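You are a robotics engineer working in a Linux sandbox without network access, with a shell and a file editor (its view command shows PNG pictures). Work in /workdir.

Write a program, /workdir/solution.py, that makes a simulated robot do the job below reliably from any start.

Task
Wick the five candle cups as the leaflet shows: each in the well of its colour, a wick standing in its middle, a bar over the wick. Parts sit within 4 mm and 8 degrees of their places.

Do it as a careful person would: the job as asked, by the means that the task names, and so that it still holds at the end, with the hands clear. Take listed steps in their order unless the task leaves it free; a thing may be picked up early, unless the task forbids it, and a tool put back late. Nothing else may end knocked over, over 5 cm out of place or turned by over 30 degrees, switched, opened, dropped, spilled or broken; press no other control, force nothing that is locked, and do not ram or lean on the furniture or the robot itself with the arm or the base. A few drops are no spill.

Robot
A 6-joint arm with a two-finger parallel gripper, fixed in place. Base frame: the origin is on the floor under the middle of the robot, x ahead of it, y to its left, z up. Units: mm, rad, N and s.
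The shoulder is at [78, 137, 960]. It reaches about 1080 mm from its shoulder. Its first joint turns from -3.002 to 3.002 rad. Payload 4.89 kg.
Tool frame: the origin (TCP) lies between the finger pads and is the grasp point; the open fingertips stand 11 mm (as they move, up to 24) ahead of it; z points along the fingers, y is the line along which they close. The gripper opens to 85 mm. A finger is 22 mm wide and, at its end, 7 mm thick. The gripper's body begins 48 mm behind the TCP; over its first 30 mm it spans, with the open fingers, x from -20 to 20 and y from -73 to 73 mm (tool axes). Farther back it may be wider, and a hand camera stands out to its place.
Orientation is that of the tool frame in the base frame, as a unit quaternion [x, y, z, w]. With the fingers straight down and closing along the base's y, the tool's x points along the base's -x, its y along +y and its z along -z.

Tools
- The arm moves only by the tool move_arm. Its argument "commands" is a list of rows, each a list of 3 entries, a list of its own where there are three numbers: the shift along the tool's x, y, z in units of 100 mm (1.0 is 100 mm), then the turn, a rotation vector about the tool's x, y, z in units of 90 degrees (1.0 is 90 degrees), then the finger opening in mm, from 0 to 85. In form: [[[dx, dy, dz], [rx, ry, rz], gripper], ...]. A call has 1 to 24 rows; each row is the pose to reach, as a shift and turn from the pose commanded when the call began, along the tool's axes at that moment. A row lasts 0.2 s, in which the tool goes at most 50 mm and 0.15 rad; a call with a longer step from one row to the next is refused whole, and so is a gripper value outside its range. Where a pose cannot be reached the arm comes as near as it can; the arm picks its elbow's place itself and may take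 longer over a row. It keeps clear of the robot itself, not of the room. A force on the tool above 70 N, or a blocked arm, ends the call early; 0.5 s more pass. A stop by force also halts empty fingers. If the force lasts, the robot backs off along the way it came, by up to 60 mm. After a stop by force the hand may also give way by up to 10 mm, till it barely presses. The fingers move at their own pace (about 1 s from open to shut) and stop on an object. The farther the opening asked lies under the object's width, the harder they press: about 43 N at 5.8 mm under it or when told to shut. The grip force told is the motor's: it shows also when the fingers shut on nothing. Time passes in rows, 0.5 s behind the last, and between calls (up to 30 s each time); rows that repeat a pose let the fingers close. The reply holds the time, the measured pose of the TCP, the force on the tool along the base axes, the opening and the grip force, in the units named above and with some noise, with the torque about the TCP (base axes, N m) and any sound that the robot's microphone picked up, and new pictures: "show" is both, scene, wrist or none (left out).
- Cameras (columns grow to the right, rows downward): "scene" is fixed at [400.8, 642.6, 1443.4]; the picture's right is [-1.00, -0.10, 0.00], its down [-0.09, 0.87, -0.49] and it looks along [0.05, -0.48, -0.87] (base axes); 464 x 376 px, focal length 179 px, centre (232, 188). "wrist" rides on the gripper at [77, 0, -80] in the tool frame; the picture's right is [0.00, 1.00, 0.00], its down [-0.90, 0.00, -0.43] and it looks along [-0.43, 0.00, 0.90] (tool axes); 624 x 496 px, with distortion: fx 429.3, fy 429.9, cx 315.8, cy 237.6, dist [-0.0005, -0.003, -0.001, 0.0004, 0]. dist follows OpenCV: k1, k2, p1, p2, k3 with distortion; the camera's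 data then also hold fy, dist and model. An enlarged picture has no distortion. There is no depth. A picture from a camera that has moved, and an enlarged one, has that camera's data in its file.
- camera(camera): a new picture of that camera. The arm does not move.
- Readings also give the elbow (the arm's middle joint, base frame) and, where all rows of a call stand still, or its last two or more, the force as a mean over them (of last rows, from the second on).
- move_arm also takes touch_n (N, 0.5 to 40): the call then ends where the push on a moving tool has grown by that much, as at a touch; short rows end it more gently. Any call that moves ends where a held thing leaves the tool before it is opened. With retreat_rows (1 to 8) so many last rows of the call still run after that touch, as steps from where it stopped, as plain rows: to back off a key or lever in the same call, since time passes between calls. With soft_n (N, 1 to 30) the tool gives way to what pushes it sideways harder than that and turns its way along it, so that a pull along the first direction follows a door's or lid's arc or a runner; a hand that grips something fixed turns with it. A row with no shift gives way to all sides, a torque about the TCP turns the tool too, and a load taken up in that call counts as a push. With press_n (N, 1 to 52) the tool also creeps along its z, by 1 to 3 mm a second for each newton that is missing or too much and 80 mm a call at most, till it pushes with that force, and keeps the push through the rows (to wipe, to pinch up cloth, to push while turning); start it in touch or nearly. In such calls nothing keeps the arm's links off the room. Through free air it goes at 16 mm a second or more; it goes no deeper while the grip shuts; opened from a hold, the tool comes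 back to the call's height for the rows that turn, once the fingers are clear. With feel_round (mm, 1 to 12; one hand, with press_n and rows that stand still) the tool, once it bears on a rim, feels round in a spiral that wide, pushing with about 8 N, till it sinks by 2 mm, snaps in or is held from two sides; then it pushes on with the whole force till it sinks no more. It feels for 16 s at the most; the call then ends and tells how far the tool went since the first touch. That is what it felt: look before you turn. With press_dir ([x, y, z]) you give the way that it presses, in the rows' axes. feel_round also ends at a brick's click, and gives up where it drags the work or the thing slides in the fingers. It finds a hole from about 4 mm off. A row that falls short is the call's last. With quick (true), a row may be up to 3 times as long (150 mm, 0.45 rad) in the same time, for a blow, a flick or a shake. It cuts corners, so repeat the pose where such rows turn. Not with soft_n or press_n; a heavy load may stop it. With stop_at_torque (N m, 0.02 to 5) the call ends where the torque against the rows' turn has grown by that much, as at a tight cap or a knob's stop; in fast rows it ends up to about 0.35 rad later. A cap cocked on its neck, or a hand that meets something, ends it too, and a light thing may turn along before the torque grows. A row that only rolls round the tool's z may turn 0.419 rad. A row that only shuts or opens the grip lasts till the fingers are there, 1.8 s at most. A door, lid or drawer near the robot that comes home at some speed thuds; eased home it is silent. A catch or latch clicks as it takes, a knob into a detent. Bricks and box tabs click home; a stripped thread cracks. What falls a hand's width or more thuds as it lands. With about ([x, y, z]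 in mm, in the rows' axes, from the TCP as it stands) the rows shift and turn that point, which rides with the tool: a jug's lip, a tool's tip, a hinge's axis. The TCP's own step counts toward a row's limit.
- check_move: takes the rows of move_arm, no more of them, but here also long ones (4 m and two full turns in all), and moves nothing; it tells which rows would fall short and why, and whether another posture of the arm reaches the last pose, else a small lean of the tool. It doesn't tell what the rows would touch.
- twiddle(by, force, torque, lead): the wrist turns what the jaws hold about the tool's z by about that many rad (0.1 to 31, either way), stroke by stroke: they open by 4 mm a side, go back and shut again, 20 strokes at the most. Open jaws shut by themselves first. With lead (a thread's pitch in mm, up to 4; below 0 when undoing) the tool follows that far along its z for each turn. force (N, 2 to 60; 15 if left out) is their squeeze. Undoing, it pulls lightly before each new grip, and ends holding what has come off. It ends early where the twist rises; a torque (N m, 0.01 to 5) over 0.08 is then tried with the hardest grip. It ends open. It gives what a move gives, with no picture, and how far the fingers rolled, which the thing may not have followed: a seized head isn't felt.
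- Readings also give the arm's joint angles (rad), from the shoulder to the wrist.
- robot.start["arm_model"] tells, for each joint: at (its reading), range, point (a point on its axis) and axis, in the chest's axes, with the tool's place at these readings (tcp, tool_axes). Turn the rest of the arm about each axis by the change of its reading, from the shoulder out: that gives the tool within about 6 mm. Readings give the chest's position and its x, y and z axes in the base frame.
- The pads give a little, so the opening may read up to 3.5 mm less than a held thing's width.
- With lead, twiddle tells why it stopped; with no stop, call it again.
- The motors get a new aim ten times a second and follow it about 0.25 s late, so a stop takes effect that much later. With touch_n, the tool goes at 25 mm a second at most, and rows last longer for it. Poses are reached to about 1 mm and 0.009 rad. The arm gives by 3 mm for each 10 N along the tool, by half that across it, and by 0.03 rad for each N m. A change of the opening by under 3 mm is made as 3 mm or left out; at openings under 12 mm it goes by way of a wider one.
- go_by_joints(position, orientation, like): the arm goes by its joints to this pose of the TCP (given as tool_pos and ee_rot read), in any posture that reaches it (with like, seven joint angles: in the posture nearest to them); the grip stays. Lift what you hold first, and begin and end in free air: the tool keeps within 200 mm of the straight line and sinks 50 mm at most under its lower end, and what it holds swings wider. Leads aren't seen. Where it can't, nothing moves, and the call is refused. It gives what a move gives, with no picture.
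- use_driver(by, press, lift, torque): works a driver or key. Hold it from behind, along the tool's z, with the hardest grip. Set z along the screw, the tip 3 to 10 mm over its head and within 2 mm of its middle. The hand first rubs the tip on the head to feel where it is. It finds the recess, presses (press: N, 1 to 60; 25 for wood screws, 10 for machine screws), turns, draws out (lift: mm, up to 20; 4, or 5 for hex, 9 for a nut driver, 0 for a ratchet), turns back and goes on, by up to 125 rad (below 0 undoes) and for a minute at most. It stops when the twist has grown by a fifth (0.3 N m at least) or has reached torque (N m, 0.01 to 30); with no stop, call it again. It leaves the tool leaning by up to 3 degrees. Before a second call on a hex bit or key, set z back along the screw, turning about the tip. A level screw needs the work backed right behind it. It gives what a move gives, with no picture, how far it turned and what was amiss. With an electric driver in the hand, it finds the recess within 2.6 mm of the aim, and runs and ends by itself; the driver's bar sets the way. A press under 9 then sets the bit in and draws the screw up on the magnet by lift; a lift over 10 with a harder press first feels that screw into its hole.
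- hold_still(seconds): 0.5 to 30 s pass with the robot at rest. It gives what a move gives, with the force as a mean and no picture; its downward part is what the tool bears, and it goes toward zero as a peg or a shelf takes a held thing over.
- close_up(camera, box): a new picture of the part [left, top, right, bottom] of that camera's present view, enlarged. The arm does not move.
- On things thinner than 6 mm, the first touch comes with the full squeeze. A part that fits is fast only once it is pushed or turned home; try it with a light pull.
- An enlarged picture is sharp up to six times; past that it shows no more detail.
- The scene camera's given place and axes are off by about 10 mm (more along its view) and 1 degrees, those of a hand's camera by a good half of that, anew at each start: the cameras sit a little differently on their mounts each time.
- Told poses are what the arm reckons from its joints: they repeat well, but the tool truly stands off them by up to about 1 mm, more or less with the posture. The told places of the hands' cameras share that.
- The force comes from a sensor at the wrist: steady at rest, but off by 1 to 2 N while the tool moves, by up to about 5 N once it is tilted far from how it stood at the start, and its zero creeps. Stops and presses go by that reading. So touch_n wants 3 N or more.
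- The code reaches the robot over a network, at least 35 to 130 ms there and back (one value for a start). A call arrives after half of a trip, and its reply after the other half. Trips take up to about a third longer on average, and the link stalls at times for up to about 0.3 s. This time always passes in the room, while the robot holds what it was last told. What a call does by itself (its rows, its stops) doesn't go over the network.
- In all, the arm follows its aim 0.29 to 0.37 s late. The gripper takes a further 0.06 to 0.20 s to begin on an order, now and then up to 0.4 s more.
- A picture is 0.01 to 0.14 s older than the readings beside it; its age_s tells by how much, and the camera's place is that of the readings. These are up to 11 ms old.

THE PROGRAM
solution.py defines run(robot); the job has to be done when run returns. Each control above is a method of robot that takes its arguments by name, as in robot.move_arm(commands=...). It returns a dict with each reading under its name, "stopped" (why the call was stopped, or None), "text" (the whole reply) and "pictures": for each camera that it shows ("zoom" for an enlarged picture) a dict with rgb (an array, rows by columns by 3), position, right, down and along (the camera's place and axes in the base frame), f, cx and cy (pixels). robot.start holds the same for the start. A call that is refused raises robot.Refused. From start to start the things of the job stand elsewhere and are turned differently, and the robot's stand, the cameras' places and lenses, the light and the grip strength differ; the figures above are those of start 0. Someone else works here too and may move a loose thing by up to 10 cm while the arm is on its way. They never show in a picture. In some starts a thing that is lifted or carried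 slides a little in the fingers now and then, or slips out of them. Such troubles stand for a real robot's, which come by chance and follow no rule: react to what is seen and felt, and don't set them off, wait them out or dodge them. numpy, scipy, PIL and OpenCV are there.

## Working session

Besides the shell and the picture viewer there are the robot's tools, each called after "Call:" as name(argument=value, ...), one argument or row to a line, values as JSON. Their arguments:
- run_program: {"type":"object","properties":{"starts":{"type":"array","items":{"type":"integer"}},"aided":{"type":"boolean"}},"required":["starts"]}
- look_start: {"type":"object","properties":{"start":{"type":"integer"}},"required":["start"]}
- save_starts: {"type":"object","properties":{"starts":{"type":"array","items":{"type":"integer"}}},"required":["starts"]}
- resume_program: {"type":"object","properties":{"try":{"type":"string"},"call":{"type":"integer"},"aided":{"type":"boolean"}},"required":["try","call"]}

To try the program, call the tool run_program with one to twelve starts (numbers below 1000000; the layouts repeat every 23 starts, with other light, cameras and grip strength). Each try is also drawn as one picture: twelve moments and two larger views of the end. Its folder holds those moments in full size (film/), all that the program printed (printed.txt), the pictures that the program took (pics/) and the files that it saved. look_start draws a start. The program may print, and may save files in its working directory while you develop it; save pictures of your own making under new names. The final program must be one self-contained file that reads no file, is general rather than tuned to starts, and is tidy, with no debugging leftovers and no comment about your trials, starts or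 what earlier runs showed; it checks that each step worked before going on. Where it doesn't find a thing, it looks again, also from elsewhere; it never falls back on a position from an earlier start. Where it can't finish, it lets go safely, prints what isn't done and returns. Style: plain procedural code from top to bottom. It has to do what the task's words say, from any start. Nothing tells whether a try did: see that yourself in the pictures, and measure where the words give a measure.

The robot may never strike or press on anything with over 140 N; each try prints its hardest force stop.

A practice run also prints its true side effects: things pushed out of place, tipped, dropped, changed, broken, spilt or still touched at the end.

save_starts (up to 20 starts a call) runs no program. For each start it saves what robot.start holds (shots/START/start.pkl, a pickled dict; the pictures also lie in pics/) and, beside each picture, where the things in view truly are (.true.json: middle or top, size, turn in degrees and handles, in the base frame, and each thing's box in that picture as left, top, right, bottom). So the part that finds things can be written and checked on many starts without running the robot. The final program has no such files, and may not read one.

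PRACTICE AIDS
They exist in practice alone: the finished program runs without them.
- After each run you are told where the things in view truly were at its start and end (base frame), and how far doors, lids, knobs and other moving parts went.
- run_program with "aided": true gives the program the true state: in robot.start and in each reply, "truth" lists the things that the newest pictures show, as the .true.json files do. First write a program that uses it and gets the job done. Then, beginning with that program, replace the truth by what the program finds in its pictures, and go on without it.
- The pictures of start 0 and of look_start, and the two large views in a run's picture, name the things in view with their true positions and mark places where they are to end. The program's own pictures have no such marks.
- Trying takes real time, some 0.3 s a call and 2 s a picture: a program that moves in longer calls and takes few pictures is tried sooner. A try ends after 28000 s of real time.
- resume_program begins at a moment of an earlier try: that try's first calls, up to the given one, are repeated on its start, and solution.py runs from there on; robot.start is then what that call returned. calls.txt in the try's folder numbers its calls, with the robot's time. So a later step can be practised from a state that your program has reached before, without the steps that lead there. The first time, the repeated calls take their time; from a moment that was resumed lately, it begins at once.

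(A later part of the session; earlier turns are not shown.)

```bash
cd /workdir && wc -l src/*.py && cat src/a_shapes.py src/b_vision.py
```

```text
  277 src/a_shapes.py
  310 src/b_vision.py
  255 src/c_find.py
  224 src/d_motion.py
  180 src/e_plan.py
  191 src/f_look.py
  322 src/g_job.py
   73 src/z_debug.py
 1832 total
"""Wick five candle cups: cups into the wells of their colours, then wicks, then bars.

Lengths are in mm. A pose is a 4 x 4 matrix in the base frame. A part's own frame lies at its
middle, with z pointing up when it stands as it should.
"""
import itertools
from functools import lru_cache
from types import SimpleNamespace as Record

import cv2
import numpy as np
from numpy.linalg import inv, norm
from scipy.spatial.transform import Rotation

X, Y, Z = np.eye(3)

CAMERA_PLACE = (77, 0, -80)
CAMERA_AXES = np.array([(0, 1, 0), (-0.9028, 0, -0.43), (-0.43, 0, 0.9028)]).T

# The jig's and the board's frames lie in their top faces, with x along their length.
JIG_SIZE = (370, 96, 25)
WELLS = np.array([(72.0 * k, 8, 0) for k in range(-2, 3)])
ALL_WELLS = range(len(WELLS))
LABELS = np.array([(72.0 * k, -34, 0.5) for k in range(-2, 3)])
WELL_DEPTH = 12
CUP_FLOOR = 6.5
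BOARD_SIZE = (860, 300, 9)
RAILS = [(x, 35, 6) for x in (233, 267, 333, 367)]
RAIL_SIZE = (6, 140, 12)
# The leaflet's frame lies in the middle of its lower edge; the sheet leans back from there.
LEAFLET_SIZE = (420, 326)
LEAFLET_LEAN = 36
KINDS = ("cup", "wick", "bar")
HALF_HEIGHT = {"cup": 27.5, "wick": 40, "bar": 6}
ROD_RADIUS = 1.75
BAR_PROFILE = [(33, 6), (-33, 6), (-33, -6), (-28.7, -6), (-27, -2), (27, -2), (28.7, -6), (33, -6)]


# ---------------------------------------------------------------- poses

def frame(rotation=np.eye(3), position=(0, 0, 0)):
    pose = np.eye(4)
    pose[:3, :3], pose[:3, 3] = rotation, position
    return pose


def shift(*offset):
    return frame(position=offset)


def turn(axis, degrees):
    return frame(Rotation.from_rotvec(np.radians(degrees) * np.asarray(axis)).as_matrix())


def twist(vector):
    return frame(Rotation.from_rotvec(vector[3:]).as_matrix(), vector[:3])


def twist_of(pose):
    return np.r_[pose[:3, 3], Rotation.from_matrix(pose[:3, :3]).as_rotvec()]


def carry(pose, points):
    return np.asarray(points) @ pose[:3, :3].T + pose[:3, 3]


def unit(vector):
    return vector / (norm(vector, axis=-1, keepdims=True) + 1e-12)


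def angle(a, b):
    return np.degrees(np.arccos(np.clip(unit(a) @ unit(b), -1, 1)))


def heading(vector):
    return np.degrees(np.arctan2(vector[1], vector[0]))


def distance(a, b):
    return norm(a[:3, 3] - b[:3, 3])


def level_distance(a, b):
    return norm(a[:2, 3] - b[:2, 3])


def about_axis(position, axis):
    """Pose of a round part with this axis; its y is level."""
    return shift(*position) @ turn(Z, heading(axis)) @ turn(Y, angle(axis, Z))


def tipped(wick, degrees, yaw=0):
    """A wick's pose, tipped about its tab toward this heading in its own frame."""
    return wick @ shift(0, 0, -40) @ turn(Z, yaw) @ turn(Y, degrees) @ turn(Z, -yaw) @ shift(0, 0, 40)


def grid(*axes):
    return np.array(list(itertools.product(*axes)), float)


def span(half, step):
    return np.arange(-half, half + 0.01, step)


# ---------------------------------------------------------------- outlines
# An outline's row holds a point, the edge's direction and the normals of the two faces there.

def line(a, b, normal, other=None, step=4.0):
    a, b = np.array(a, float), np.array(b, float)
    count = max(2, int(norm(b - a) / step))
    along = (np.arange(count)[:, None] + 0.5) / count
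    rest = np.r_[unit(b - a), normal, normal if other is None else other]
    return np.c_[a + along * (b - a), np.tile(rest, (count, 1))]


def ring(centre, radius, count, up=0, out=0):
    """A circle between a face looking up (1) or down (-1) and one looking out (1) or in (-1)."""
    turns = 2 * np.pi * np.arange(count) / count
    spokes = np.c_[np.cos(turns), np.sin(turns), np.zeros(count)]
    return np.c_[centre + radius * spokes, np.cross(Z, spokes),
                 np.tile(up * Z, (count, 1)), out * spokes]


def rectangle(centre, length, width, step):
    corners = centre + np.array([(1, 1, 0), (-1, 1, 0), (-1, -1, 0), (1, -1, 0)]) * (length / 2, width / 2, 0)
    return np.vstack([line(corners[k - 1], corners[k], Z, step=step) for k in range(4)])


def bar_edges():
    corners = np.array([(x, 0, z) for x, z in BAR_PROFILE])
    normals = unit(np.cross(Y, np.roll(corners, 1, axis=0) - corners)) * -1
    edges = [ring(6 * Z, 2.75, 12, up=1), ring(-2 * Z, 5, 12, up=-1)]
    for k, corner in enumerate(corners):
        edges += [line(corners[k - 1] + side, corner + side, normals[k], side, step=6)
                  for side in (8 * Y, -8 * Y)]
        if corner[2] != -2:
            edges.append(line(corner - 8 * Y, corner + 8 * Y, normals[k], normals[(k + 1) % 8], step=2.5))
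    return np.vstack(edges)


def leaflet_edges():
    sheet = turn(X, 90 - LEAFLET_LEAN)
    edges = rectangle(Y * LEAFLET_SIZE[1] / 2, *LEAFLET_SIZE, 8)
    return carry(sheet, edges.reshape(-1, 4, 3)).reshape(edges.shape)


def finger_edges():
    """The light strips and the pads' rims of the fully open fingers, in the tool's frame."""
    ends = [((11, 44.15, -24), (11, 44.15, 4)), ((11, 49.25, -24), (11, 49.25, 4)),
            ((11, 44.7, -26.2), (11, 48.6, -26.2)), ((9.7, 44.2, 9.7), (9.7, 48, 9.7)),
            ((-11, 42.6, -20), (-11, 42.6, 4)), ((-6, 42.6, 11), (6, 42.6, 11))]
    return np.vstack([line(a * side, b * side, X, step=norm(a - b) / 8)
                      for a, b in np.array(ends) for side in ((1, 1, 1), (1, -1, 1))])


EDGES = {
    "jig": np.vstack([rectangle(np.zeros(3), *JIG_SIZE[:2], 8)]
                     + [rectangle(label, 60, 20, 6) for label in LABELS]
                     + [ring(well, 26.65, 24, up=1) for well in WELLS]),
    "board": np.vstack([rectangle(np.zeros(3), *BOARD_SIZE[:2], 12)]
                       + [rectangle(rail + 6 * Z, *RAIL_SIZE[:2], 16) for rail in RAILS]),
    "leaflet": leaflet_edges(),
    "fingers": finger_edges(),
    "cup": np.vstack([ring(26.9 * Z, 25.7, 36, up=1, out=1), ring(-26.9 * Z, 25.7, 36, up=-1, out=1)]),
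    "wick": np.vstack([ring(-39.5 * Z, 9.9, 20, up=up) for up in (1, -1)]),
    "bar": bar_edges(),
}
CUP_LIP = ring(26.9 * Z, 22.5, 36, out=1)
CUP_LINING = ring(22.5 * Z, 22.4, 36, out=-1)


def outline(kind, eye):
    """The edges that show from the point eye, in the thing's own frame."""
    edges = [EDGES[kind]]
    if kind in ("cup", "wick"):
        radius, low, high = (26, -25, 25) if kind == "cup" else (ROD_RADIUS, -33, 38)
        toward = unit(eye * (1, 1, 0))
        side = np.cross(Z, toward)
        sine = radius / max(norm(eye[:2]), radius)
        if sine < 0.9:
            for sign in (1, -1):
                foot = radius * (sine * toward + sign * np.sqrt(1 - sine ** 2) * side)
                edges.append(line(foot + low * Z, foot + high * Z, unit(eye)))
        if kind == "cup" and eye[2] > 40:
            edges += [CUP_LIP, CUP_LINING]
        if kind == "wick":
            end = 38.6 * Z + 1.4 * np.cross(unit(eye - 40 * Z), side)
            edges.append(line(end - 0.4 * side, end + 0.4 * side, unit(eye), step=0.2))
    edges = np.vstack(edges)
    sight = eye - edges[:, :3]
    return edges[((sight * edges[:, 6:9]).sum(1) > 0) | ((sight * edges[:, 9:]).sum(1) > 0)]


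def fingertip(gap):
    """How far the fingertips stand ahead of the TCP at this opening."""
    return np.interp(gap, (0, 16, 35, 52, 66, 85), (23.8, 24.1, 22.9, 20.5, 17.2, 11))


def finger_boxes(gap):
    """Lowest and highest corners of boxes around the finger on the tool's +y side."""
    half, tip = gap / 2, fingertip(gap)
    return [((-11, half, tip - 38), (11, half + 7, tip)),
            ((-7.5, half + 7, tip - 38), (7.5, half + 13, tip - 9)),
            ((-14, half + 1, tip - 62), (14, half + 19, tip - 36)),
            ((-20, half + 12, tip - 85), (20, half + 31 + 0.2 * (85 - gap), tip - 44))]


def extent(kind, pose):
    """The lowest and the highest level of a part."""
    heights = carry(pose, np.vstack([EDGES[kind][:, :3], HALF_HEIGHT[kind] * Z]))[:, 2]
    return heights.min(), heights.max()


# ---------------------------------------------------------------- solids

def solid(pose, half, radius=0.0, wall=0.0, margin=1.5, comfort=8.0):
    """A box, widened by a radius around its z; with a wall's thickness, only its sides.

    The hand has to stay `margin` away from it, and would rather stay `comfort` farther.
    """
    return Record(inverse=inv(pose), half=np.array(half, float), radius=radius, wall=wall,
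                  margin=margin, comfort=comfort)


def gap_to(body, points):
    """How far these points lie outside a solid."""
    beyond = abs(carry(body.inverse, points)) - body.half
    x, y, z = beyond[..., 0], beyond[..., 1], beyond[..., 2]
    side = np.hypot(np.maximum(x, 0), np.maximum(y, 0)) + np.minimum(np.maximum(x, y), 0) - body.radius
    if body.wall:
        side = abs(side + body.wall / 2) - body.wall / 2
    return np.hypot(np.maximum(side, 0), np.maximum(z, 0)) + np.minimum(np.maximum(side, z), 0)


def part_solids(kind, pose):
    if kind == "cup":
        return [solid(pose, (0, 0, 27.5), 26, wall=3.7), solid(pose @ shift(0, 0, -25), (0, 0, 2.5), 26)]
    if kind == "wick":
        return [solid(pose, (0, 0, 40), ROD_RADIUS, margin=6), solid(pose @ shift(0, 0, -39), (0, 0, 1), 10)]
    return [solid(pose @ shift(0, 0, 2), (33, 8, 4))]


def surroundings(world):
    """The leaflet behind the board, the wall with what hangs on it, and the tray beside the board."""
    half = np.array((LEAFLET_SIZE[0] / 2 + 5, 30, LEAFLET_SIZE[1] / 2))
    return [solid(world.leaflet @ turn(X, -LEAFLET_LEAN) @ shift(0, *half[1:]), half, margin=18),
            solid(world.board @ shift(0, 420, 0), (2000, 100, 2000), margin=20),
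            solid(world.board @ shift(-620, -180, 0), (150, 260, 102), margin=12)]


def among(part, parts):
    return any(part is other for other in parts)


def obstacles(world, *ignored):
    """The solids of everything that stands on the table, but for the ignored parts."""
    bodies = [solid(world.jig @ shift(0, 0, -JIG_SIZE[2] / 2), np.array(JIG_SIZE) / 2)]
    bodies += [solid(world.board @ shift(*rail), np.array(RAIL_SIZE) / 2, margin=1, comfort=4)
               for rail in RAILS]
    for part in world.parts:
        if not among(part, ignored):
            bodies += part_solids(part.kind, part.pose)
    return bodies + surroundings(world)


def close_to(bodies, point, radius):
    return [body for body in bodies if gap_to(body, point) < radius]


def ground(world, points):
    """The height of the table, the board or the jig under these points."""
    points = np.asarray(points, float)
    heights = np.full(points.shape[:-1], world.board[2, 3] - BOARD_SIZE[2])
    for pose, size in ((world.board, BOARD_SIZE), (world.jig, JIG_SIZE)):
        inside = (abs(carry(inv(pose), points)[..., :2]) < np.array(size[:2]) / 2).all(-1)
        heights = np.where(inside, pose[2, 3], heights)
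    return heights

# ---------------------------------------------------------------- pictures

def told_place(reply):
    """The camera's told place in the tool's frame; differences within the readings' noise don't count."""
    place = Rotation.from_quat(reply["ee_rot"]).inv().apply(
        np.subtract(reply["pictures"]["wrist"]["position"], reply["tool_pos"]))
    return np.where(abs(place - CAMERA_PLACE) < (1.3, 1.3, 0.6), CAMERA_PLACE, place)


def make_view(picture, gap, mount, place=CAMERA_PLACE):
    """An undistorted picture with its edge strengths and the camera's corrected pose."""
    lens = np.array([[picture["f"], 0, picture["cx"]],
                     [0, picture.get("fy", picture["f"]), picture["cy"]], [0, 0, 1]])
    rgb = cv2.undistort(picture["rgb"], lens, np.array(picture.get("dist", np.zeros(5))))
    smooth = cv2.GaussianBlur(rgb.astype(np.float32), (0, 0), 0.7)
    gx, gy = cv2.Sobel(smooth, -1, 1, 0) / 8, cv2.Sobel(smooth, -1, 0, 1) / 8
    axes = Rotation.from_matrix(np.c_[picture["right"], picture["down"], picture["along"]])
    told = frame(axes.as_matrix(), picture["position"])
    view = Record(lens=lens, rgb=np.uint8(smooth + 0.5), gap=gap, told=told, spread={}, screens=[],
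                  tool=told @ inv(frame(CAMERA_AXES, place)),
                  tensor=np.dstack([(gx * gx).sum(2), (gx * gy).sum(2), (gy * gy).sum(2)]))
    set_mount(view, mount)
    return view


def set_mount(view, mount):
    """Correct the camera's pose and mark the pixels that the fingers leave free."""
    view.camera = view.told @ mount
    view.free = np.zeros(view.rgb.shape[:2], np.uint8)
    view.free[4:-4, 4:-4] = 1
    for (low, high), side in itertools.product(finger_boxes(view.gap), (1, -1)):
        corners = project(view, carry(view.tool, grid(*zip(low, high)) * (1, side, 1)))
        cv2.fillConvexPoly(view.free, cv2.convexHull(corners.astype(np.int32)), 0)
    view.free = cv2.erode(view.free, np.ones((5, 5), np.uint8))


def project(view, points):
    rays = (points - view.camera[:3, 3]) @ (view.camera[:3, :3] @ view.lens.T)
    return rays[..., :2] / np.maximum(rays[..., 2:], 1)


def on_level(view, pixels, height):
    """Where the rays through these pixels meet the level plane at this height."""
    rays = np.c_[pixels, np.ones(len(pixels))] @ inv(view.lens).T @ view.camera[:3, :3].T
    return view.camera[:3, 3] + rays * (height - view.camera[2, 3]) / np.minimum(rays[:, 2:], -0.05)


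def sample(image, pixels, mode=cv2.INTER_LINEAR):
    maps = np.atleast_2d(pixels[..., 0]), np.atleast_2d(pixels[..., 1])
    values = cv2.remap(image, maps[0].astype(np.float32), maps[1].astype(np.float32), mode)
    return values.reshape(pixels.shape[:-1] + image.shape[2:])


def in_sight(view, points):
    return sample(view.free, project(view, points), cv2.INTER_NEAREST) > 0


def hue_and_saturation(rgb):
    hsv = cv2.cvtColor(np.float32(rgb).reshape(-1, 1, 3), cv2.COLOR_RGB2HSV).reshape(np.shape(rgb))
    return hsv[..., 0], hsv[..., 1]


def hue_gap(a, b):
    return abs((a - b + 180) % 360 - 180)


def colour_at(views, points):
    """The median colour of those of the points that the views show."""
    seen = np.vstack([sample(view.rgb, project(view, points))[in_sight(view, points) & unscreened(view, points)]
                      for view in views])
    return np.median(seen, axis=0) if len(seen) else np.zeros(3)


# ---------------------------------------------------------------- fitting outlines to pictures

LOOSE = (10, 10, 10, 0.5, 0.5, 0.5)
FLAT = (20, 20, 0.01, 1e-5, 1e-5, 0.5)
TIED = (1, 1, 0.05, 0.003, 0.003, 0.003)
SIGHT_STEPS = np.r_[3:110:3, 120:260:20]
LEAST_SHARE = {"cup": 0.25, "wick": 0.25, "bar": 0.42, "jig": 0.1, "board": 0.1, "leaflet": 0.1}


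def screened(views, bodies, point, radius=45):
    """The views, with those solids noted in them that may hide what lies around a point."""
    copies = []
    for view in views:
        sight = point + SIGHT_STEPS[:, None] * unit(view.camera[:3, 3] - point)
        screens = [body for body in bodies if gap_to(body, sight).min() < radius]
        copies.append(Record(**{**vars(view), "screens": screens}))
    return copies


def unscreened(view, points):
    sights = points[:, None] + SIGHT_STEPS[:, None] * unit(view.camera[:3, 3] - points)[:, None]
    return np.all([np.ones(len(points))] + [gap_to(body, sights).min(1) > 0.3 for body in view.screens], axis=0)


def drawn(view, kind, pose):
    """The outline's points that no solid hides, their pixels and normals, and the count of all."""
    edges = outline(kind, carry(inv(pose), view.camera[:3, 3]))
    total = len(edges)
    if view.screens:
        edges = edges[unscreened(view, carry(pose, edges[:, :3]))]
    points = carry(pose, edges[:, :3])
    pixels = project(view, points)
    along = unit(project(view, points + 0.1 * edges[:, 3:6] @ pose[:3, :3].T) - pixels)
    return points, pixels, along[:, ::-1] * (-1, 1), total


def strength(tensor, normal):
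    """How much steeper the picture is across a line with this normal than along it."""
    nx, ny = normal[..., 0], normal[..., 1]
    across = tensor[..., 0] * nx * nx + 2 * tensor[..., 1] * nx * ny + tensor[..., 2] * ny * ny
    along = tensor[..., 0] + tensor[..., 2] - across
    return np.maximum(np.sqrt(np.maximum(across, 0)) - np.sqrt(np.maximum(along, 0)), 0)


def evidence(steepness):
    return steepness ** 2 / (steepness ** 2 + 16)


def match(view, kind, pose, reach):
    """For each outline point in sight: the picture's edge within reach (pixels) across it."""
    points, pixels, normals, total = drawn(view, kind, pose)
    if kind != "fingers" and len(points):
        keep = in_sight(view, points)
        points, pixels, normals = points[keep], pixels[keep], normals[keep]
    if len(points) < 6:
        return None
    steps = span(reach + 0.5, 0.5)
    tensor = sample(view.tensor, pixels[:, None] + steps[:, None] * normals[:, None], cv2.INTER_CUBIC)
    profile = strength(tensor, normals[:, None])
    before, here, after = profile[:, :-2], profile[:, 1:-1], profile[:, 2:]
    merit = (here >= before) * (here > after) * evidence(here) * here ** 0.25
    best = np.arange(len(points)), np.argmax(merit * np.exp(-(steps[1:-1] / reach) ** 2), axis=1)
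    bend = np.minimum(before[best] - 2 * here[best] + after[best], -1e-6)
    offset = steps[1:-1][best[1]] + np.clip(0.25 * (before[best] - after[best]) / bend, -0.25, 0.25)
    weight, leeway = evidence(here[best]) * (merit[best] > 0), max(0.9, 190 / distance(view.camera, pose))
    return Record(points=points, pixels=pixels, normals=normals, offset=offset, weight=weight,
                  support=weight * np.exp(-0.5 * (offset / leeway) ** 2), share=len(points) / total)


def equations(view, found, reach, about):
    """Weighted rows that tell how a twist in the frame `about` moves the outline onto the edges."""
    rays = (found.points - view.camera[:3, 3]) @ view.camera[:3, :3]
    slope = found.normals * np.diag(view.lens)[:2] / rays[:, 2:]
    pull = np.c_[slope, -(slope * rays[:, :2]).sum(1) / rays[:, 2]] @ view.camera[:3, :3].T @ about[:3, :3]
    weight = np.sqrt(found.weight / (1 + (3 * found.offset / reach) ** 2))
    rows = np.c_[pull, np.cross(carry(inv(about), found.points), pull)]
    return rows * weight[:, None], found.offset * weight


def fit(views, kind, pose, reaches=(5, 5, 4, 3, 2, 2), slack=LOOSE):
    """Draw a pose onto the pictures' edges; slack (mm and rad, base axes) ties it to where it began."""
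    prior = pose
    stiffness = np.diag(1 / np.array(slack)) @ np.kron(np.eye(2), pose[:3, :3])
    for reach in reaches:
        rows, sides = [stiffness], [stiffness @ twist_of(inv(pose) @ prior)]
        for view in views:
            found = match(view, kind, pose, reach)
            if found:
                row, side = equations(view, found, reach, pose)
                rows.append(row)
                sides.append(side)
        pose = pose @ twist(np.linalg.lstsq(np.vstack(rows), np.concatenate(sides), rcond=None)[0])
    return pose


def agreement(view, kind, pose):
    """The part of the outline that lies on edges of the picture; None if too little is in sight."""
    found = match(view, kind, pose, 3)
    return found.support.mean() if found and found.share >= LEAST_SHARE[kind] else None


def score(views, kind, pose, least=1):
    """The mean agreement of the views, without the worst third, in which the thing may be hidden."""
    marks = sorted((m for m in (agreement(view, kind, pose) for view in views) if m is not None),
                   reverse=True)
    return np.mean(marks[:len(marks) - len(marks) // 3]) if len(marks) >= least else 0.0


def coarse_tensor(view, blur):
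    """Edge directions with evened-out strength, spread by so many pixels."""
    if blur not in view.spread:
        view.spread.clear()
        power = view.tensor[..., :1] + view.tensor[..., 2:]
        even = view.tensor / (power + 30)
        ridge = np.dstack([even[..., 0] - even[..., 2], 2 * even[..., 1]])
        view.spread[blur] = cv2.GaussianBlur(ridge, (0, 0), blur) * (0.5 + 0.5 * blur)
    return view.spread[blur]


def sweep(views, kind, pose, offsets, blur):
    """The best of many shifts (base axes) of a pose, with a rough mark for it."""
    total, count = np.zeros(len(offsets)), np.full(len(offsets), 20.0)
    for view in views:
        points, _, normals, _ = drawn(view, kind, pose)
        if len(points) == 0:
            continue
        doubled = np.c_[normals[:, 0] ** 2 - normals[:, 1] ** 2, 2 * normals[:, 0] * normals[:, 1]]
        for batch in np.array_split(np.arange(len(offsets)), len(offsets) // 300 + 1):
            pixels = project(view, points + offsets[batch, None])
            marks = np.clip(np.einsum("ijk,jk->ij", sample(coarse_tensor(view, blur), pixels), doubled), 0, 1)
            free = np.ones_like(marks) if kind == "fingers" else sample(view.free, pixels, cv2.INTER_NEAREST)
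            total[batch] += (marks * free).sum(1)
            count[batch] += free.sum(1)
    best = np.argmax(total / count)
    return shift(*offsets[best]) @ pose, total[best] / count[best]


def best_fit(views, kind, guesses, offsets, blur, tries=3, least=1, slack=LOOSE):
    """Sweep every guess, fit the most promising ones, and give the best pose with its score."""
    swept = sorted((sweep(views, kind, guess, offsets, blur) for guess in guesses),
                   key=lambda pair: -pair[1])
    reaches = (2 * blur + 2, 2 * blur + 1, 4, 3, 3, 2, 2)
    poses = [fit(views, kind, pose, reaches, slack=slack) for pose, _ in swept[:tries]]
    return max(((pose, score(views, kind, pose, least)) for pose in poses), key=lambda pair: pair[1])


# ---------------------------------------------------------------- the jig, the camera's mount, the board

def spot_jig(view):
    """A rough pose of the jig from its row of coloured labels, or None."""
    hue, saturation = hue_and_saturation(view.rgb)
    blobs = []
    for low, high in ((44, 70), (80, 170), (190, 245), (250, 310), (315, 368)):
        mask = (hue_gap(hue, (low + high) / 2) < (high - low) / 2) & (saturation > 0.22) & (view.free > 0)
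        mask = cv2.morphologyEx(np.uint8(mask), cv2.MORPH_OPEN, np.ones((7, 7), np.uint8))
        _, _, stats, centres = cv2.connectedComponentsWithStats(mask)
        blobs += [(low, centre) for centre, area in zip(centres[1:], stats[1:, 4]) if 200 < area < 6000]
    eye, guesses = view.camera[:3, 3], []
    spots = [(colour, on_level(view, [centre], eye[2] - 1)[0] - eye) for colour, centre in blobs]
    for (colour, a), (other, b) in itertools.permutations(spots, 2):
        drop = 72 / norm(b - a)
        if colour == other or not 250 < drop < 650:
            continue
        for k in range(4):
            guess = shift(*(eye + drop * a)) @ turn(Z, heading(b - a)) @ shift(*-LABELS[k])
            near = {c for c, spot in spots
                    if norm(carry(guess, LABELS) - eye - drop * spot, axis=1).min() < 12}
            if len(near) >= 3:
                guesses.append(guess)
    if not guesses:
        return None
    offsets = grid(span(6, 3), span(6, 3), span(12, 6))
    pose, mark = best_fit([view], "jig", guesses, offsets, 3, tries=5, slack=(20, 20, 20, 0.02, 0.02, 0.5))
    return pose if mark > 0.4 else None


def centre_on_fingers(views):
    """A shift of the camera's mount that lets the open fingers' outline fall on them."""
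    riding = [Record(**{**vars(view), "camera": inv(view.tool) @ view.told}) for view in views[:5]]
    axes, pose = riding[0].camera[:3, :3], np.eye(4)
    for offsets, blur in ((grid(span(14, 1), span(14, 1), span(32, 2)), 2.5),
                          (grid(span(2, 0.4), span(2, 0.4), span(4, 0.8)), 1)):
        pose, _ = sweep(riding, "fingers", pose, offsets @ axes.T, blur)
    return shift(*(-pose[:3, 3] @ axes))


def calibrate(views, jig):
    """The camera's true pose relative to its told one, from the fingers and the jig, and the jig."""
    mount = centre_on_fingers(views)
    for view in views:
        set_mount(view, mount)
    jig, _ = sweep(views, "jig", jig, grid(span(12, 3), span(12, 3), span(24, 3)), 4)
    for reach in (10, 10, 8, 6, 4, 3, 3, 2, 2, 2):
        rows, sides = [np.diag([0.01] * 3 + [1] * 3 + [0.05] * 3 + [20] * 3)], [np.zeros(12)]
        for view in views:
            found = match(view, "jig", jig, reach)
            if found:
                row, side = equations(view, found, reach, jig)
                rows.append(np.c_[row, -equations(view, found, reach, view.camera)[0]])
                sides.append(side)
            row, side = equations(view, match(view, "fingers", view.tool, 3), 3, view.camera)
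            rows.append(np.c_[0 * row, -row])
            sides.append(side)
        step = np.linalg.lstsq(np.vstack(rows), np.concatenate(sides), rcond=None)[0]
        jig, mount = jig @ twist(step[:6]), mount @ twist(step[6:])
        for view in views:
            set_mount(view, mount)
    return mount, shift(*jig[:3, 3]) @ turn(Z, heading(jig[:3, 0]))


def facing_robot(jig):
    """The jig's frame, turned so that its y points away from the robot."""
    return jig if jig[:2, 1] @ jig[:2, 3] > 0 else jig @ turn(Z, 180)


def find_board(views, jig):
    guesses = [facing_robot(jig) @ shift(0, -100, -JIG_SIZE[2]) @ turn(Z, yaw) for yaw in span(8, 2)]
    pose, _ = best_fit(views, "board", guesses, grid(span(120, 8), span(120, 8), [0]), 4, slack=FLAT)
    return shift(*pose[:3, 3]) @ turn(Z, heading(pose[:3, 0]))


def behind(board):
    """The middle of the strip along the board's far edge, where the leaflet is looked for."""
    return board @ shift(0, BOARD_SIZE[1] / 2 + 15, 5 - BOARD_SIZE[2])


def find_leaflet(views, board):
    guesses = [behind(board) @ turn(Z, yaw) for yaw in span(10, 2)]
    offsets = grid(span(200, 8), span(40, 8), [0]) @ board[:3, :3].T
    return best_fit(views, "leaflet", guesses, offsets, 4, slack=FLAT)[0]


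def label_colours(views, jig):
    patch = grid(span(20, 10), span(5, 5), [0])
    return np.array([colour_at(views, carry(jig, label + patch)) for label in LABELS])
```

```bash
cd /workdir && cat src/c_find.py
```

```text
# ---------------------------------------------------------------- finding the parts

MAP_STEP = 1.5
ACCEPT = {"cup": 0.45, "wick": 0.5, "bar": 0.5}
LEAST_PROOF = {"wick": 0.38, "bar": 0.45}


def ground_map(world):
    """A grid of points on the ground, over the board and the table around it."""
    x, y = np.meshgrid(span(570, MAP_STEP), np.arange(-390, 280, MAP_STEP))
    points = carry(world.board, np.dstack([x, y, 0 * x]))
    points[..., 2] = ground(world, points)
    return points


def open_ground(world, points):
    """Which points of a map are taken up neither by the surroundings nor by a known part."""
    bodies = surroundings(world) + [solid(part.pose, (0, 0, 45), 26) for part in world.parts if part.kind == "cup"]
    return np.all([gap_to(body, points) > body.margin for body in bodies], axis=0)


def map_of(views, points, layer):
    """The mean of layer(view, pixels) over the views that show each point of a grid."""
    total, count = 0, 0
    for view in views:
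        pixels = project(view, points)
        free = sample(view.free, pixels, cv2.INTER_NEAREST)[..., None]
        total, count = total + np.atleast_3d(layer(view, pixels)) * free, count + free
    return np.float32(total / np.maximum(count, 1.3))


def peaks(values, count, least, spacing):
    rows, columns = np.nonzero((values >= cv2.dilate(values, np.ones((spacing, spacing)))) & (values > least))
    order = np.argsort(-values[rows, columns])[:count]
    return list(zip(rows[order], columns[order]))


def stroke(degrees, length, along=0.0, across=0.0):
    """A filter that averages a map over a line at this heading and offset."""
    kernel = np.zeros((55, 55), np.float32)
    points = carry(turn(Z, degrees), grid(along + span(length / 2, 0.5), [across], [0]))
    columns, rows = np.int32(np.round(27 + points[:, :2] / MAP_STEP)).T
    np.add.at(kernel, (rows, columns), 1 / len(points))
    return kernel


def has_colour(rgb, label):
    """Where a picture has a label's colour; yellow is judged strictly, to tell it from wood."""
    (hue, saturation), (tint, vivid) = hue_and_saturation(rgb), hue_and_saturation(label)
    leeway, share = (6, 0.8) if 30 < tint < 70 else (20, 0.6)
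    return (hue_gap(hue, tint) < leeway) & (saturation > share * vivid)


def cup_colour(world, views, pose):
    """The number of the well whose label has the colour of the cup at this pose, or None."""
    votes = np.zeros(len(world.colours))
    for view in views:
        edges = outline("cup", carry(inv(pose), view.camera[:3, 3]))
        points = carry(pose, edges[np.hypot(edges[:, 0], edges[:, 1]) > 25, :3] * (0.93, 0.93, 0.97))
        seen = sample(view.rgb, project(view, points))[in_sight(view, points) & unscreened(view, points)]
        if len(seen):
            votes += [has_colour(seen, label).mean() / len(views) for label in world.colours]
    return int(np.argmax(votes)) if votes.max() > 0.2 else None


def mouth_up(world, views, pose, colour):
    """The cup's pose, turned over if its coloured base shows where its mouth should be."""
    vote = 0
    for view in views:
        eye = carry(inv(pose), view.camera[:3, 3])
        end = carry(pose, ring(np.sign(eye[2]) * 27.5 * Z, 9, 12)[:, :3])
        if abs(unit(eye)[2]) > 0.3 and (in_sight(view, end) & unscreened(view, end)).all():
            coloured = has_colour(sample(view.rgb, project(view, end)), world.colours[colour]).mean()
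            vote += unit(eye)[2] * (0.5 - coloured)
    log('     mouth vote %.2f of %d' % (vote, len(views))) #D
    return pose if vote > -0.1 else pose @ turn(Y, 180)


def cup_seeds(world, views):
    seeds = [part.pose[:3, 3] for part in world.parts if part.kind == "cup"]
    known = len(seeds)
    for view, label in itertools.product(views, world.colours):
        mask = np.uint8(has_colour(view.rgb, label)) & view.free
        mask = cv2.morphologyEx(mask, cv2.MORPH_CLOSE, np.ones((5, 5), np.uint8))
        for contour in cv2.findContours(mask, cv2.RETR_EXTERNAL, cv2.CHAIN_APPROX_SIMPLE)[0]:
            centre, sides, _ = cv2.minAreaRect(contour)
            spot = on_level(view, [centre], world.board[2, 3] + 33)[0]
            scale = (spot - view.camera[:3, 3]) @ view.camera[:3, 2] / view.lens[0, 0]
            local = carry(inv(world.board), spot)
            if (40 < min(sides) * scale and max(sides) * scale < 125 and abs(local[0]) < 570
                    and -390 < local[1] < 260 and all(norm(spot - seed) > 14 for seed in seeds)):
                seeds.append(spot)
    for seed in seeds[known:]:
        place = shift(seed[0], seed[1], ground(world, seed) + 27)
        guesses = ([place, shift(0, 0, -WELL_DEPTH) @ place]
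                   + [shift(0, 0, -3) @ place @ turn(Z, yaw) @ turn(Y, 17) for yaw in range(0, 360, 45)]
                   + [place @ turn(Z, yaw) @ turn(Y, 90) for yaw in range(0, 180, 15)])
        yield guesses, grid(span(15, 3), span(15, 3), [-7, 0, 7])


def wick_seeds(world, views):
    def thin_and_light(view, pixels):
        light = view.rgb.min(axis=2)
        ridge = cv2.morphologyEx(light, cv2.MORPH_TOPHAT, np.ones((11, 11))) / (0.3 * np.float32(light) + 10)
        return sample(cv2.dilate(np.minimum(ridge, 1), np.ones((2, 2))), pixels)

    points = ground_map(world)
    free = open_ground(world, points)
    levels = [map_of(views, points + height * Z, thin_and_light)[..., 0] for height in (5, 15, 30, 45, 60, 75)]
    for spot in peaks((np.mean(levels[1:], axis=0) + np.min(levels[1:], axis=0)) * free, 12, 0.6, 9):
        yield [shift(*(points[spot] + 40 * Z))], grid(span(4, 1), span(4, 1), [0])
    yaws = np.arange(0, 180, 4)
    lines = np.array([np.uint8(250 * cv2.filter2D(levels[0], -1, stroke(yaw, 70)) + 1) for yaw in yaws])
    standing_out = cv2.GaussianBlur((lines.max(0) - np.median(lines, axis=0)) / 250, (3, 3), 0.4)
    for spot in peaks(standing_out * free, 10, 0.3, 21):
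        way = turn(Z, yaws[np.argmax(lines[:, spot[0], spot[1]])] + heading(world.board[:3, 0]))
        place = shift(*(points[spot] + 6 * Z)) @ way
        yield ([shift(0, 0, rise) @ place @ turn(Z, yaw) @ turn(Y, tilt) for yaw in (0, 180)
                for tilt, rise in ((96, 0), (89, 0), (80, 8), (70, 14), (106, 6), (116, 12))],
               grid(span(15, 1.5), span(3, 1), [-3, 0, 3]) @ way[:3, :3].T)
    for cup in [part for part in world.parts if part.kind == "cup"]:
        foot = cup.pose @ shift(0, 0, CUP_FLOOR - 27.5)
        yield ([foot @ shift(0, 0, 40)] + [foot @ turn(Z, yaw) @ turn(Y, tilt) @ shift(0, 0, 40 + tilt / 6)
                                           for yaw in range(0, 360, 30) for tilt in (8, 18, 28)],
               grid(span(10, 2), span(10, 2), [0]))


def bar_seeds(world, views):
    def edges_and_greyness(view, pixels):
        flat = sample(np.float32(view.rgb), pixels)
        gx, gy = cv2.Sobel(flat, -1, 1, 0) / 8, cv2.Sobel(flat, -1, 0, 1) / 8
        xx, xy, yy = (gx * gx).sum(2), (gx * gy).sum(2), (gy * gy).sum(2)
        grey = flat.min(2) > 0.66 * flat.max(2)
        return np.dstack([(xx - yy) / (xx + yy + 30), 2 * xy / (xx + yy + 30), grey])

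    points, yaws = ground_map(world), np.arange(0, 180, 7.5)
    marks = np.zeros((len(yaws),) + points.shape[:2], np.float32)
    for height in (11, 18):
        cosine, sine, grey = cv2.split(map_of(views, points + height * Z, edges_and_greyness))
        for k, yaw in enumerate(yaws):
            across = cosine * np.cos(np.radians(2 * yaw)) + sine * np.sin(np.radians(2 * yaw))
            sides = [cv2.filter2D(np.maximum(-across, 0), -1, stroke(yaw, 60, across=y)) for y in (7, -7)]
            ends = cv2.filter2D(np.maximum(across, 0), -1,
                                stroke(yaw + 90, 10, across=32.5) + stroke(yaw + 90, 10, across=-32.5))
            inside = cv2.filter2D(grey, -1, stroke(yaw, 60))
            marks[k] = np.maximum(marks[k], (np.minimum(*sides) + 0.3 * ends) * inside ** 2)
    for spot in peaks(marks.max(0) * open_ground(world, points), 22, 0.25, 11):
        way = turn(Z, yaws[np.argmax(marks[:, spot[0], spot[1]])] + heading(world.board[:3, 0]))
        place = shift(*(points[spot] + 8 * Z)) @ way
        yield ([place @ turn(Y, pitch) @ turn(X, roll) for pitch in (0, 11, -11)
                for roll in (0, 28, -28, 90, -90, 180)],
               grid(span(6, 2), span(6, 2), span(7.5, 2.5)) @ way[:3, :3].T)
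    for cup in [part for part in world.parts if part.kind == "cup"]:
        yield ([cup.pose @ shift(0, 0, 30) @ turn(Z, yaw) for yaw in range(0, 180, 10)],
               grid(span(21, 3), span(21, 3), [0, 3]))


def body_points(kind, pose):
    """Points that lie well inside a part's material."""
    if kind == "cup":
        return carry(pose, np.vstack([ring(height * Z, 24, 12)[:, :3] for height in (-12, 0, 12)]))
    return carry(pose, grid([0], [0], span(36, 4)) if kind == "wick" else grid(span(30, 5), [-4, 4], [3]))


def in_a_cup(world, kind, pose):
    return kind == "wick" and any(part.kind == "cup" and distance(part.pose, pose) < 33 for part in world.parts)


def is_covered(world, part):
    """Whether a wick has a bar over it, or a cup has a wick or a bar."""
    return any(KINDS.index(other.kind) > KINDS.index(part.kind) and level_distance(other.pose, part.pose) < 20
               and other.pose[2, 3] > part.pose[2, 3] - 10 for other in world.parts)


def is_possible(world, kind, pose):
    """Whether a part could be at this pose: on something, but not inside anything."""
    points = body_points(kind, pose)
    gaps = np.min([gap_to(body, points) for body in obstacles(world)], axis=0)
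    heights = points[:, 2] - ground(world, points)
    if in_a_cup(world, kind, pose):
        return True
    sunk = np.mean((gaps < -0.5) | (heights < -0.5))
    return sunk < 0.15 and min(gaps.min(), heights.min()) < (22 if kind == "cup" else 13)


def settled(world, views, kind, pose, mark, least):
    """A fitted pose and its score, made upright and exact in height if the part is in a seat or stands flat."""
    place = min((seat(world, kind, well) for well in ALL_WELLS), key=lambda place: distance(place, pose))
    if distance(place, pose) < 10 and (kind != "cup" or pose[2, 2] > 0):
        tied = best_fit(views, kind, [place], grid(span(2, 1), span(2, 1), [0]), 1.5, least=least, slack=TIED)
        return tied if tied[1] > mark - 0.1 else (pose, mark)
    height = ground(world, pose[:3, 3]) + HALF_HEIGHT[kind]
    if kind != "bar" and abs(pose[2, 3] - height) < 2.5 and angle(pose[:3, 2], Z) < 2.5:
        pose = shift(*pose[:2, 3], height) @ turn(Z, heading(pose[:3, 0]))
    return pose, mark


def proof(world, view, kind, pose):
    """The shares of a part's ends and of its middle that lie on edges which the jig doesn't account for."""
    found = match(view, kind, pose, 3)
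    if not found:
        return 0.0, 0.0
    _, pixels, normals, _ = drawn(view, "jig", world.jig)
    apart = (found.pixels + found.offset[:, None] * found.normals)[:, None] - pixels
    taken = (abs((apart * normals).sum(2)) < 2) & (norm(apart, axis=2) < 8) & (abs(found.normals @ normals.T) > 0.9)
    support, whole = found.support * ~taken.any(1), outline(kind, carry(inv(pose), view.camera[:3, 3]))[:, :3]
    ends, all_ends = [(abs(points[:, 0]) > 27.5) | (points[:, 2] < -36)
                      for points in (carry(inv(pose), found.points), whole)]
    return support[ends].sum() / max(all_ends.sum(), 1), support[~ends].sum() / max((~all_ends).sum(), 12)


def is_convincing(world, views, kind, pose):
    """Whether a wick or a bar is as pale as they are, and two of the views show most of it.

    Of a wick in a cup only the rod counts.
    """
    colour = colour_at(views, body_points(kind, pose))
    ends, middles = np.array([proof(world, view, kind, pose) for view in views]).T
    proofs, least = (middles, 0.48) if in_a_cup(world, kind, pose) else (np.sqrt(ends * middles), LEAST_PROOF[kind])
    return colour.min() > 0.6 * colour.max() and np.sort(proofs)[-2:].mean() > least


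def views_of(views, point, count=5):
    """The nearest views that show a point."""
    showing = [view for view in views if in_sight(view, point[None])[0]]
    return sorted(showing, key=lambda view: norm(view.camera[:3, 3] - point))[:count]


def forget(world, *parts):
    world.parts = [other for other in world.parts if not among(other, parts)]


def add_parts(world, views, kind):
    """Add the parts of this kind that two of the views show and that aren't known yet."""
    found, bodies = [], obstacles(world)
    for guesses, offsets in {"cup": cup_seeds, "wick": wick_seeds, "bar": bar_seeds}[kind](world, views):
        near = screened(views_of(views, guesses[0][:3, 3]), bodies, guesses[0][:3, 3])
        if len(near) < 2:
            continue
        pose, mark = best_fit(near, kind, guesses, offsets, 2 if kind == "cup" else 1.2, tries=8, least=2)
        colour = cup_colour(world, near, pose) if kind == "cup" else None
        if colour is not None:
            pose = fit(near, kind, mouth_up(world, near, pose, colour))
            mark = score(near, kind, pose, least=2)
        pose, mark = settled(world, near, kind, pose, mark, least=2)
        if mark > ACCEPT[kind] and (colour is not None if kind == "cup" else is_convincing(world, near, kind, pose)):
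            found.append(Record(kind=kind, pose=pose, mark=mark, colour=colour, failures=0, failed_tools=[]))
    for part in sorted(found, key=lambda part: -part.mark):
        same = [other for other in world.parts if other.kind == kind]
        twins = [other for other in same if kind == "cup" and other.colour == part.colour]
        if (all(distance(part.pose, other.pose) > 13 for other in same) and is_possible(world, kind, part.pose)
                and not any(part.mark < 0.68 or among(twin, found) for twin in twins)):
            forget(world, *twins)
            world.parts.append(part)
```

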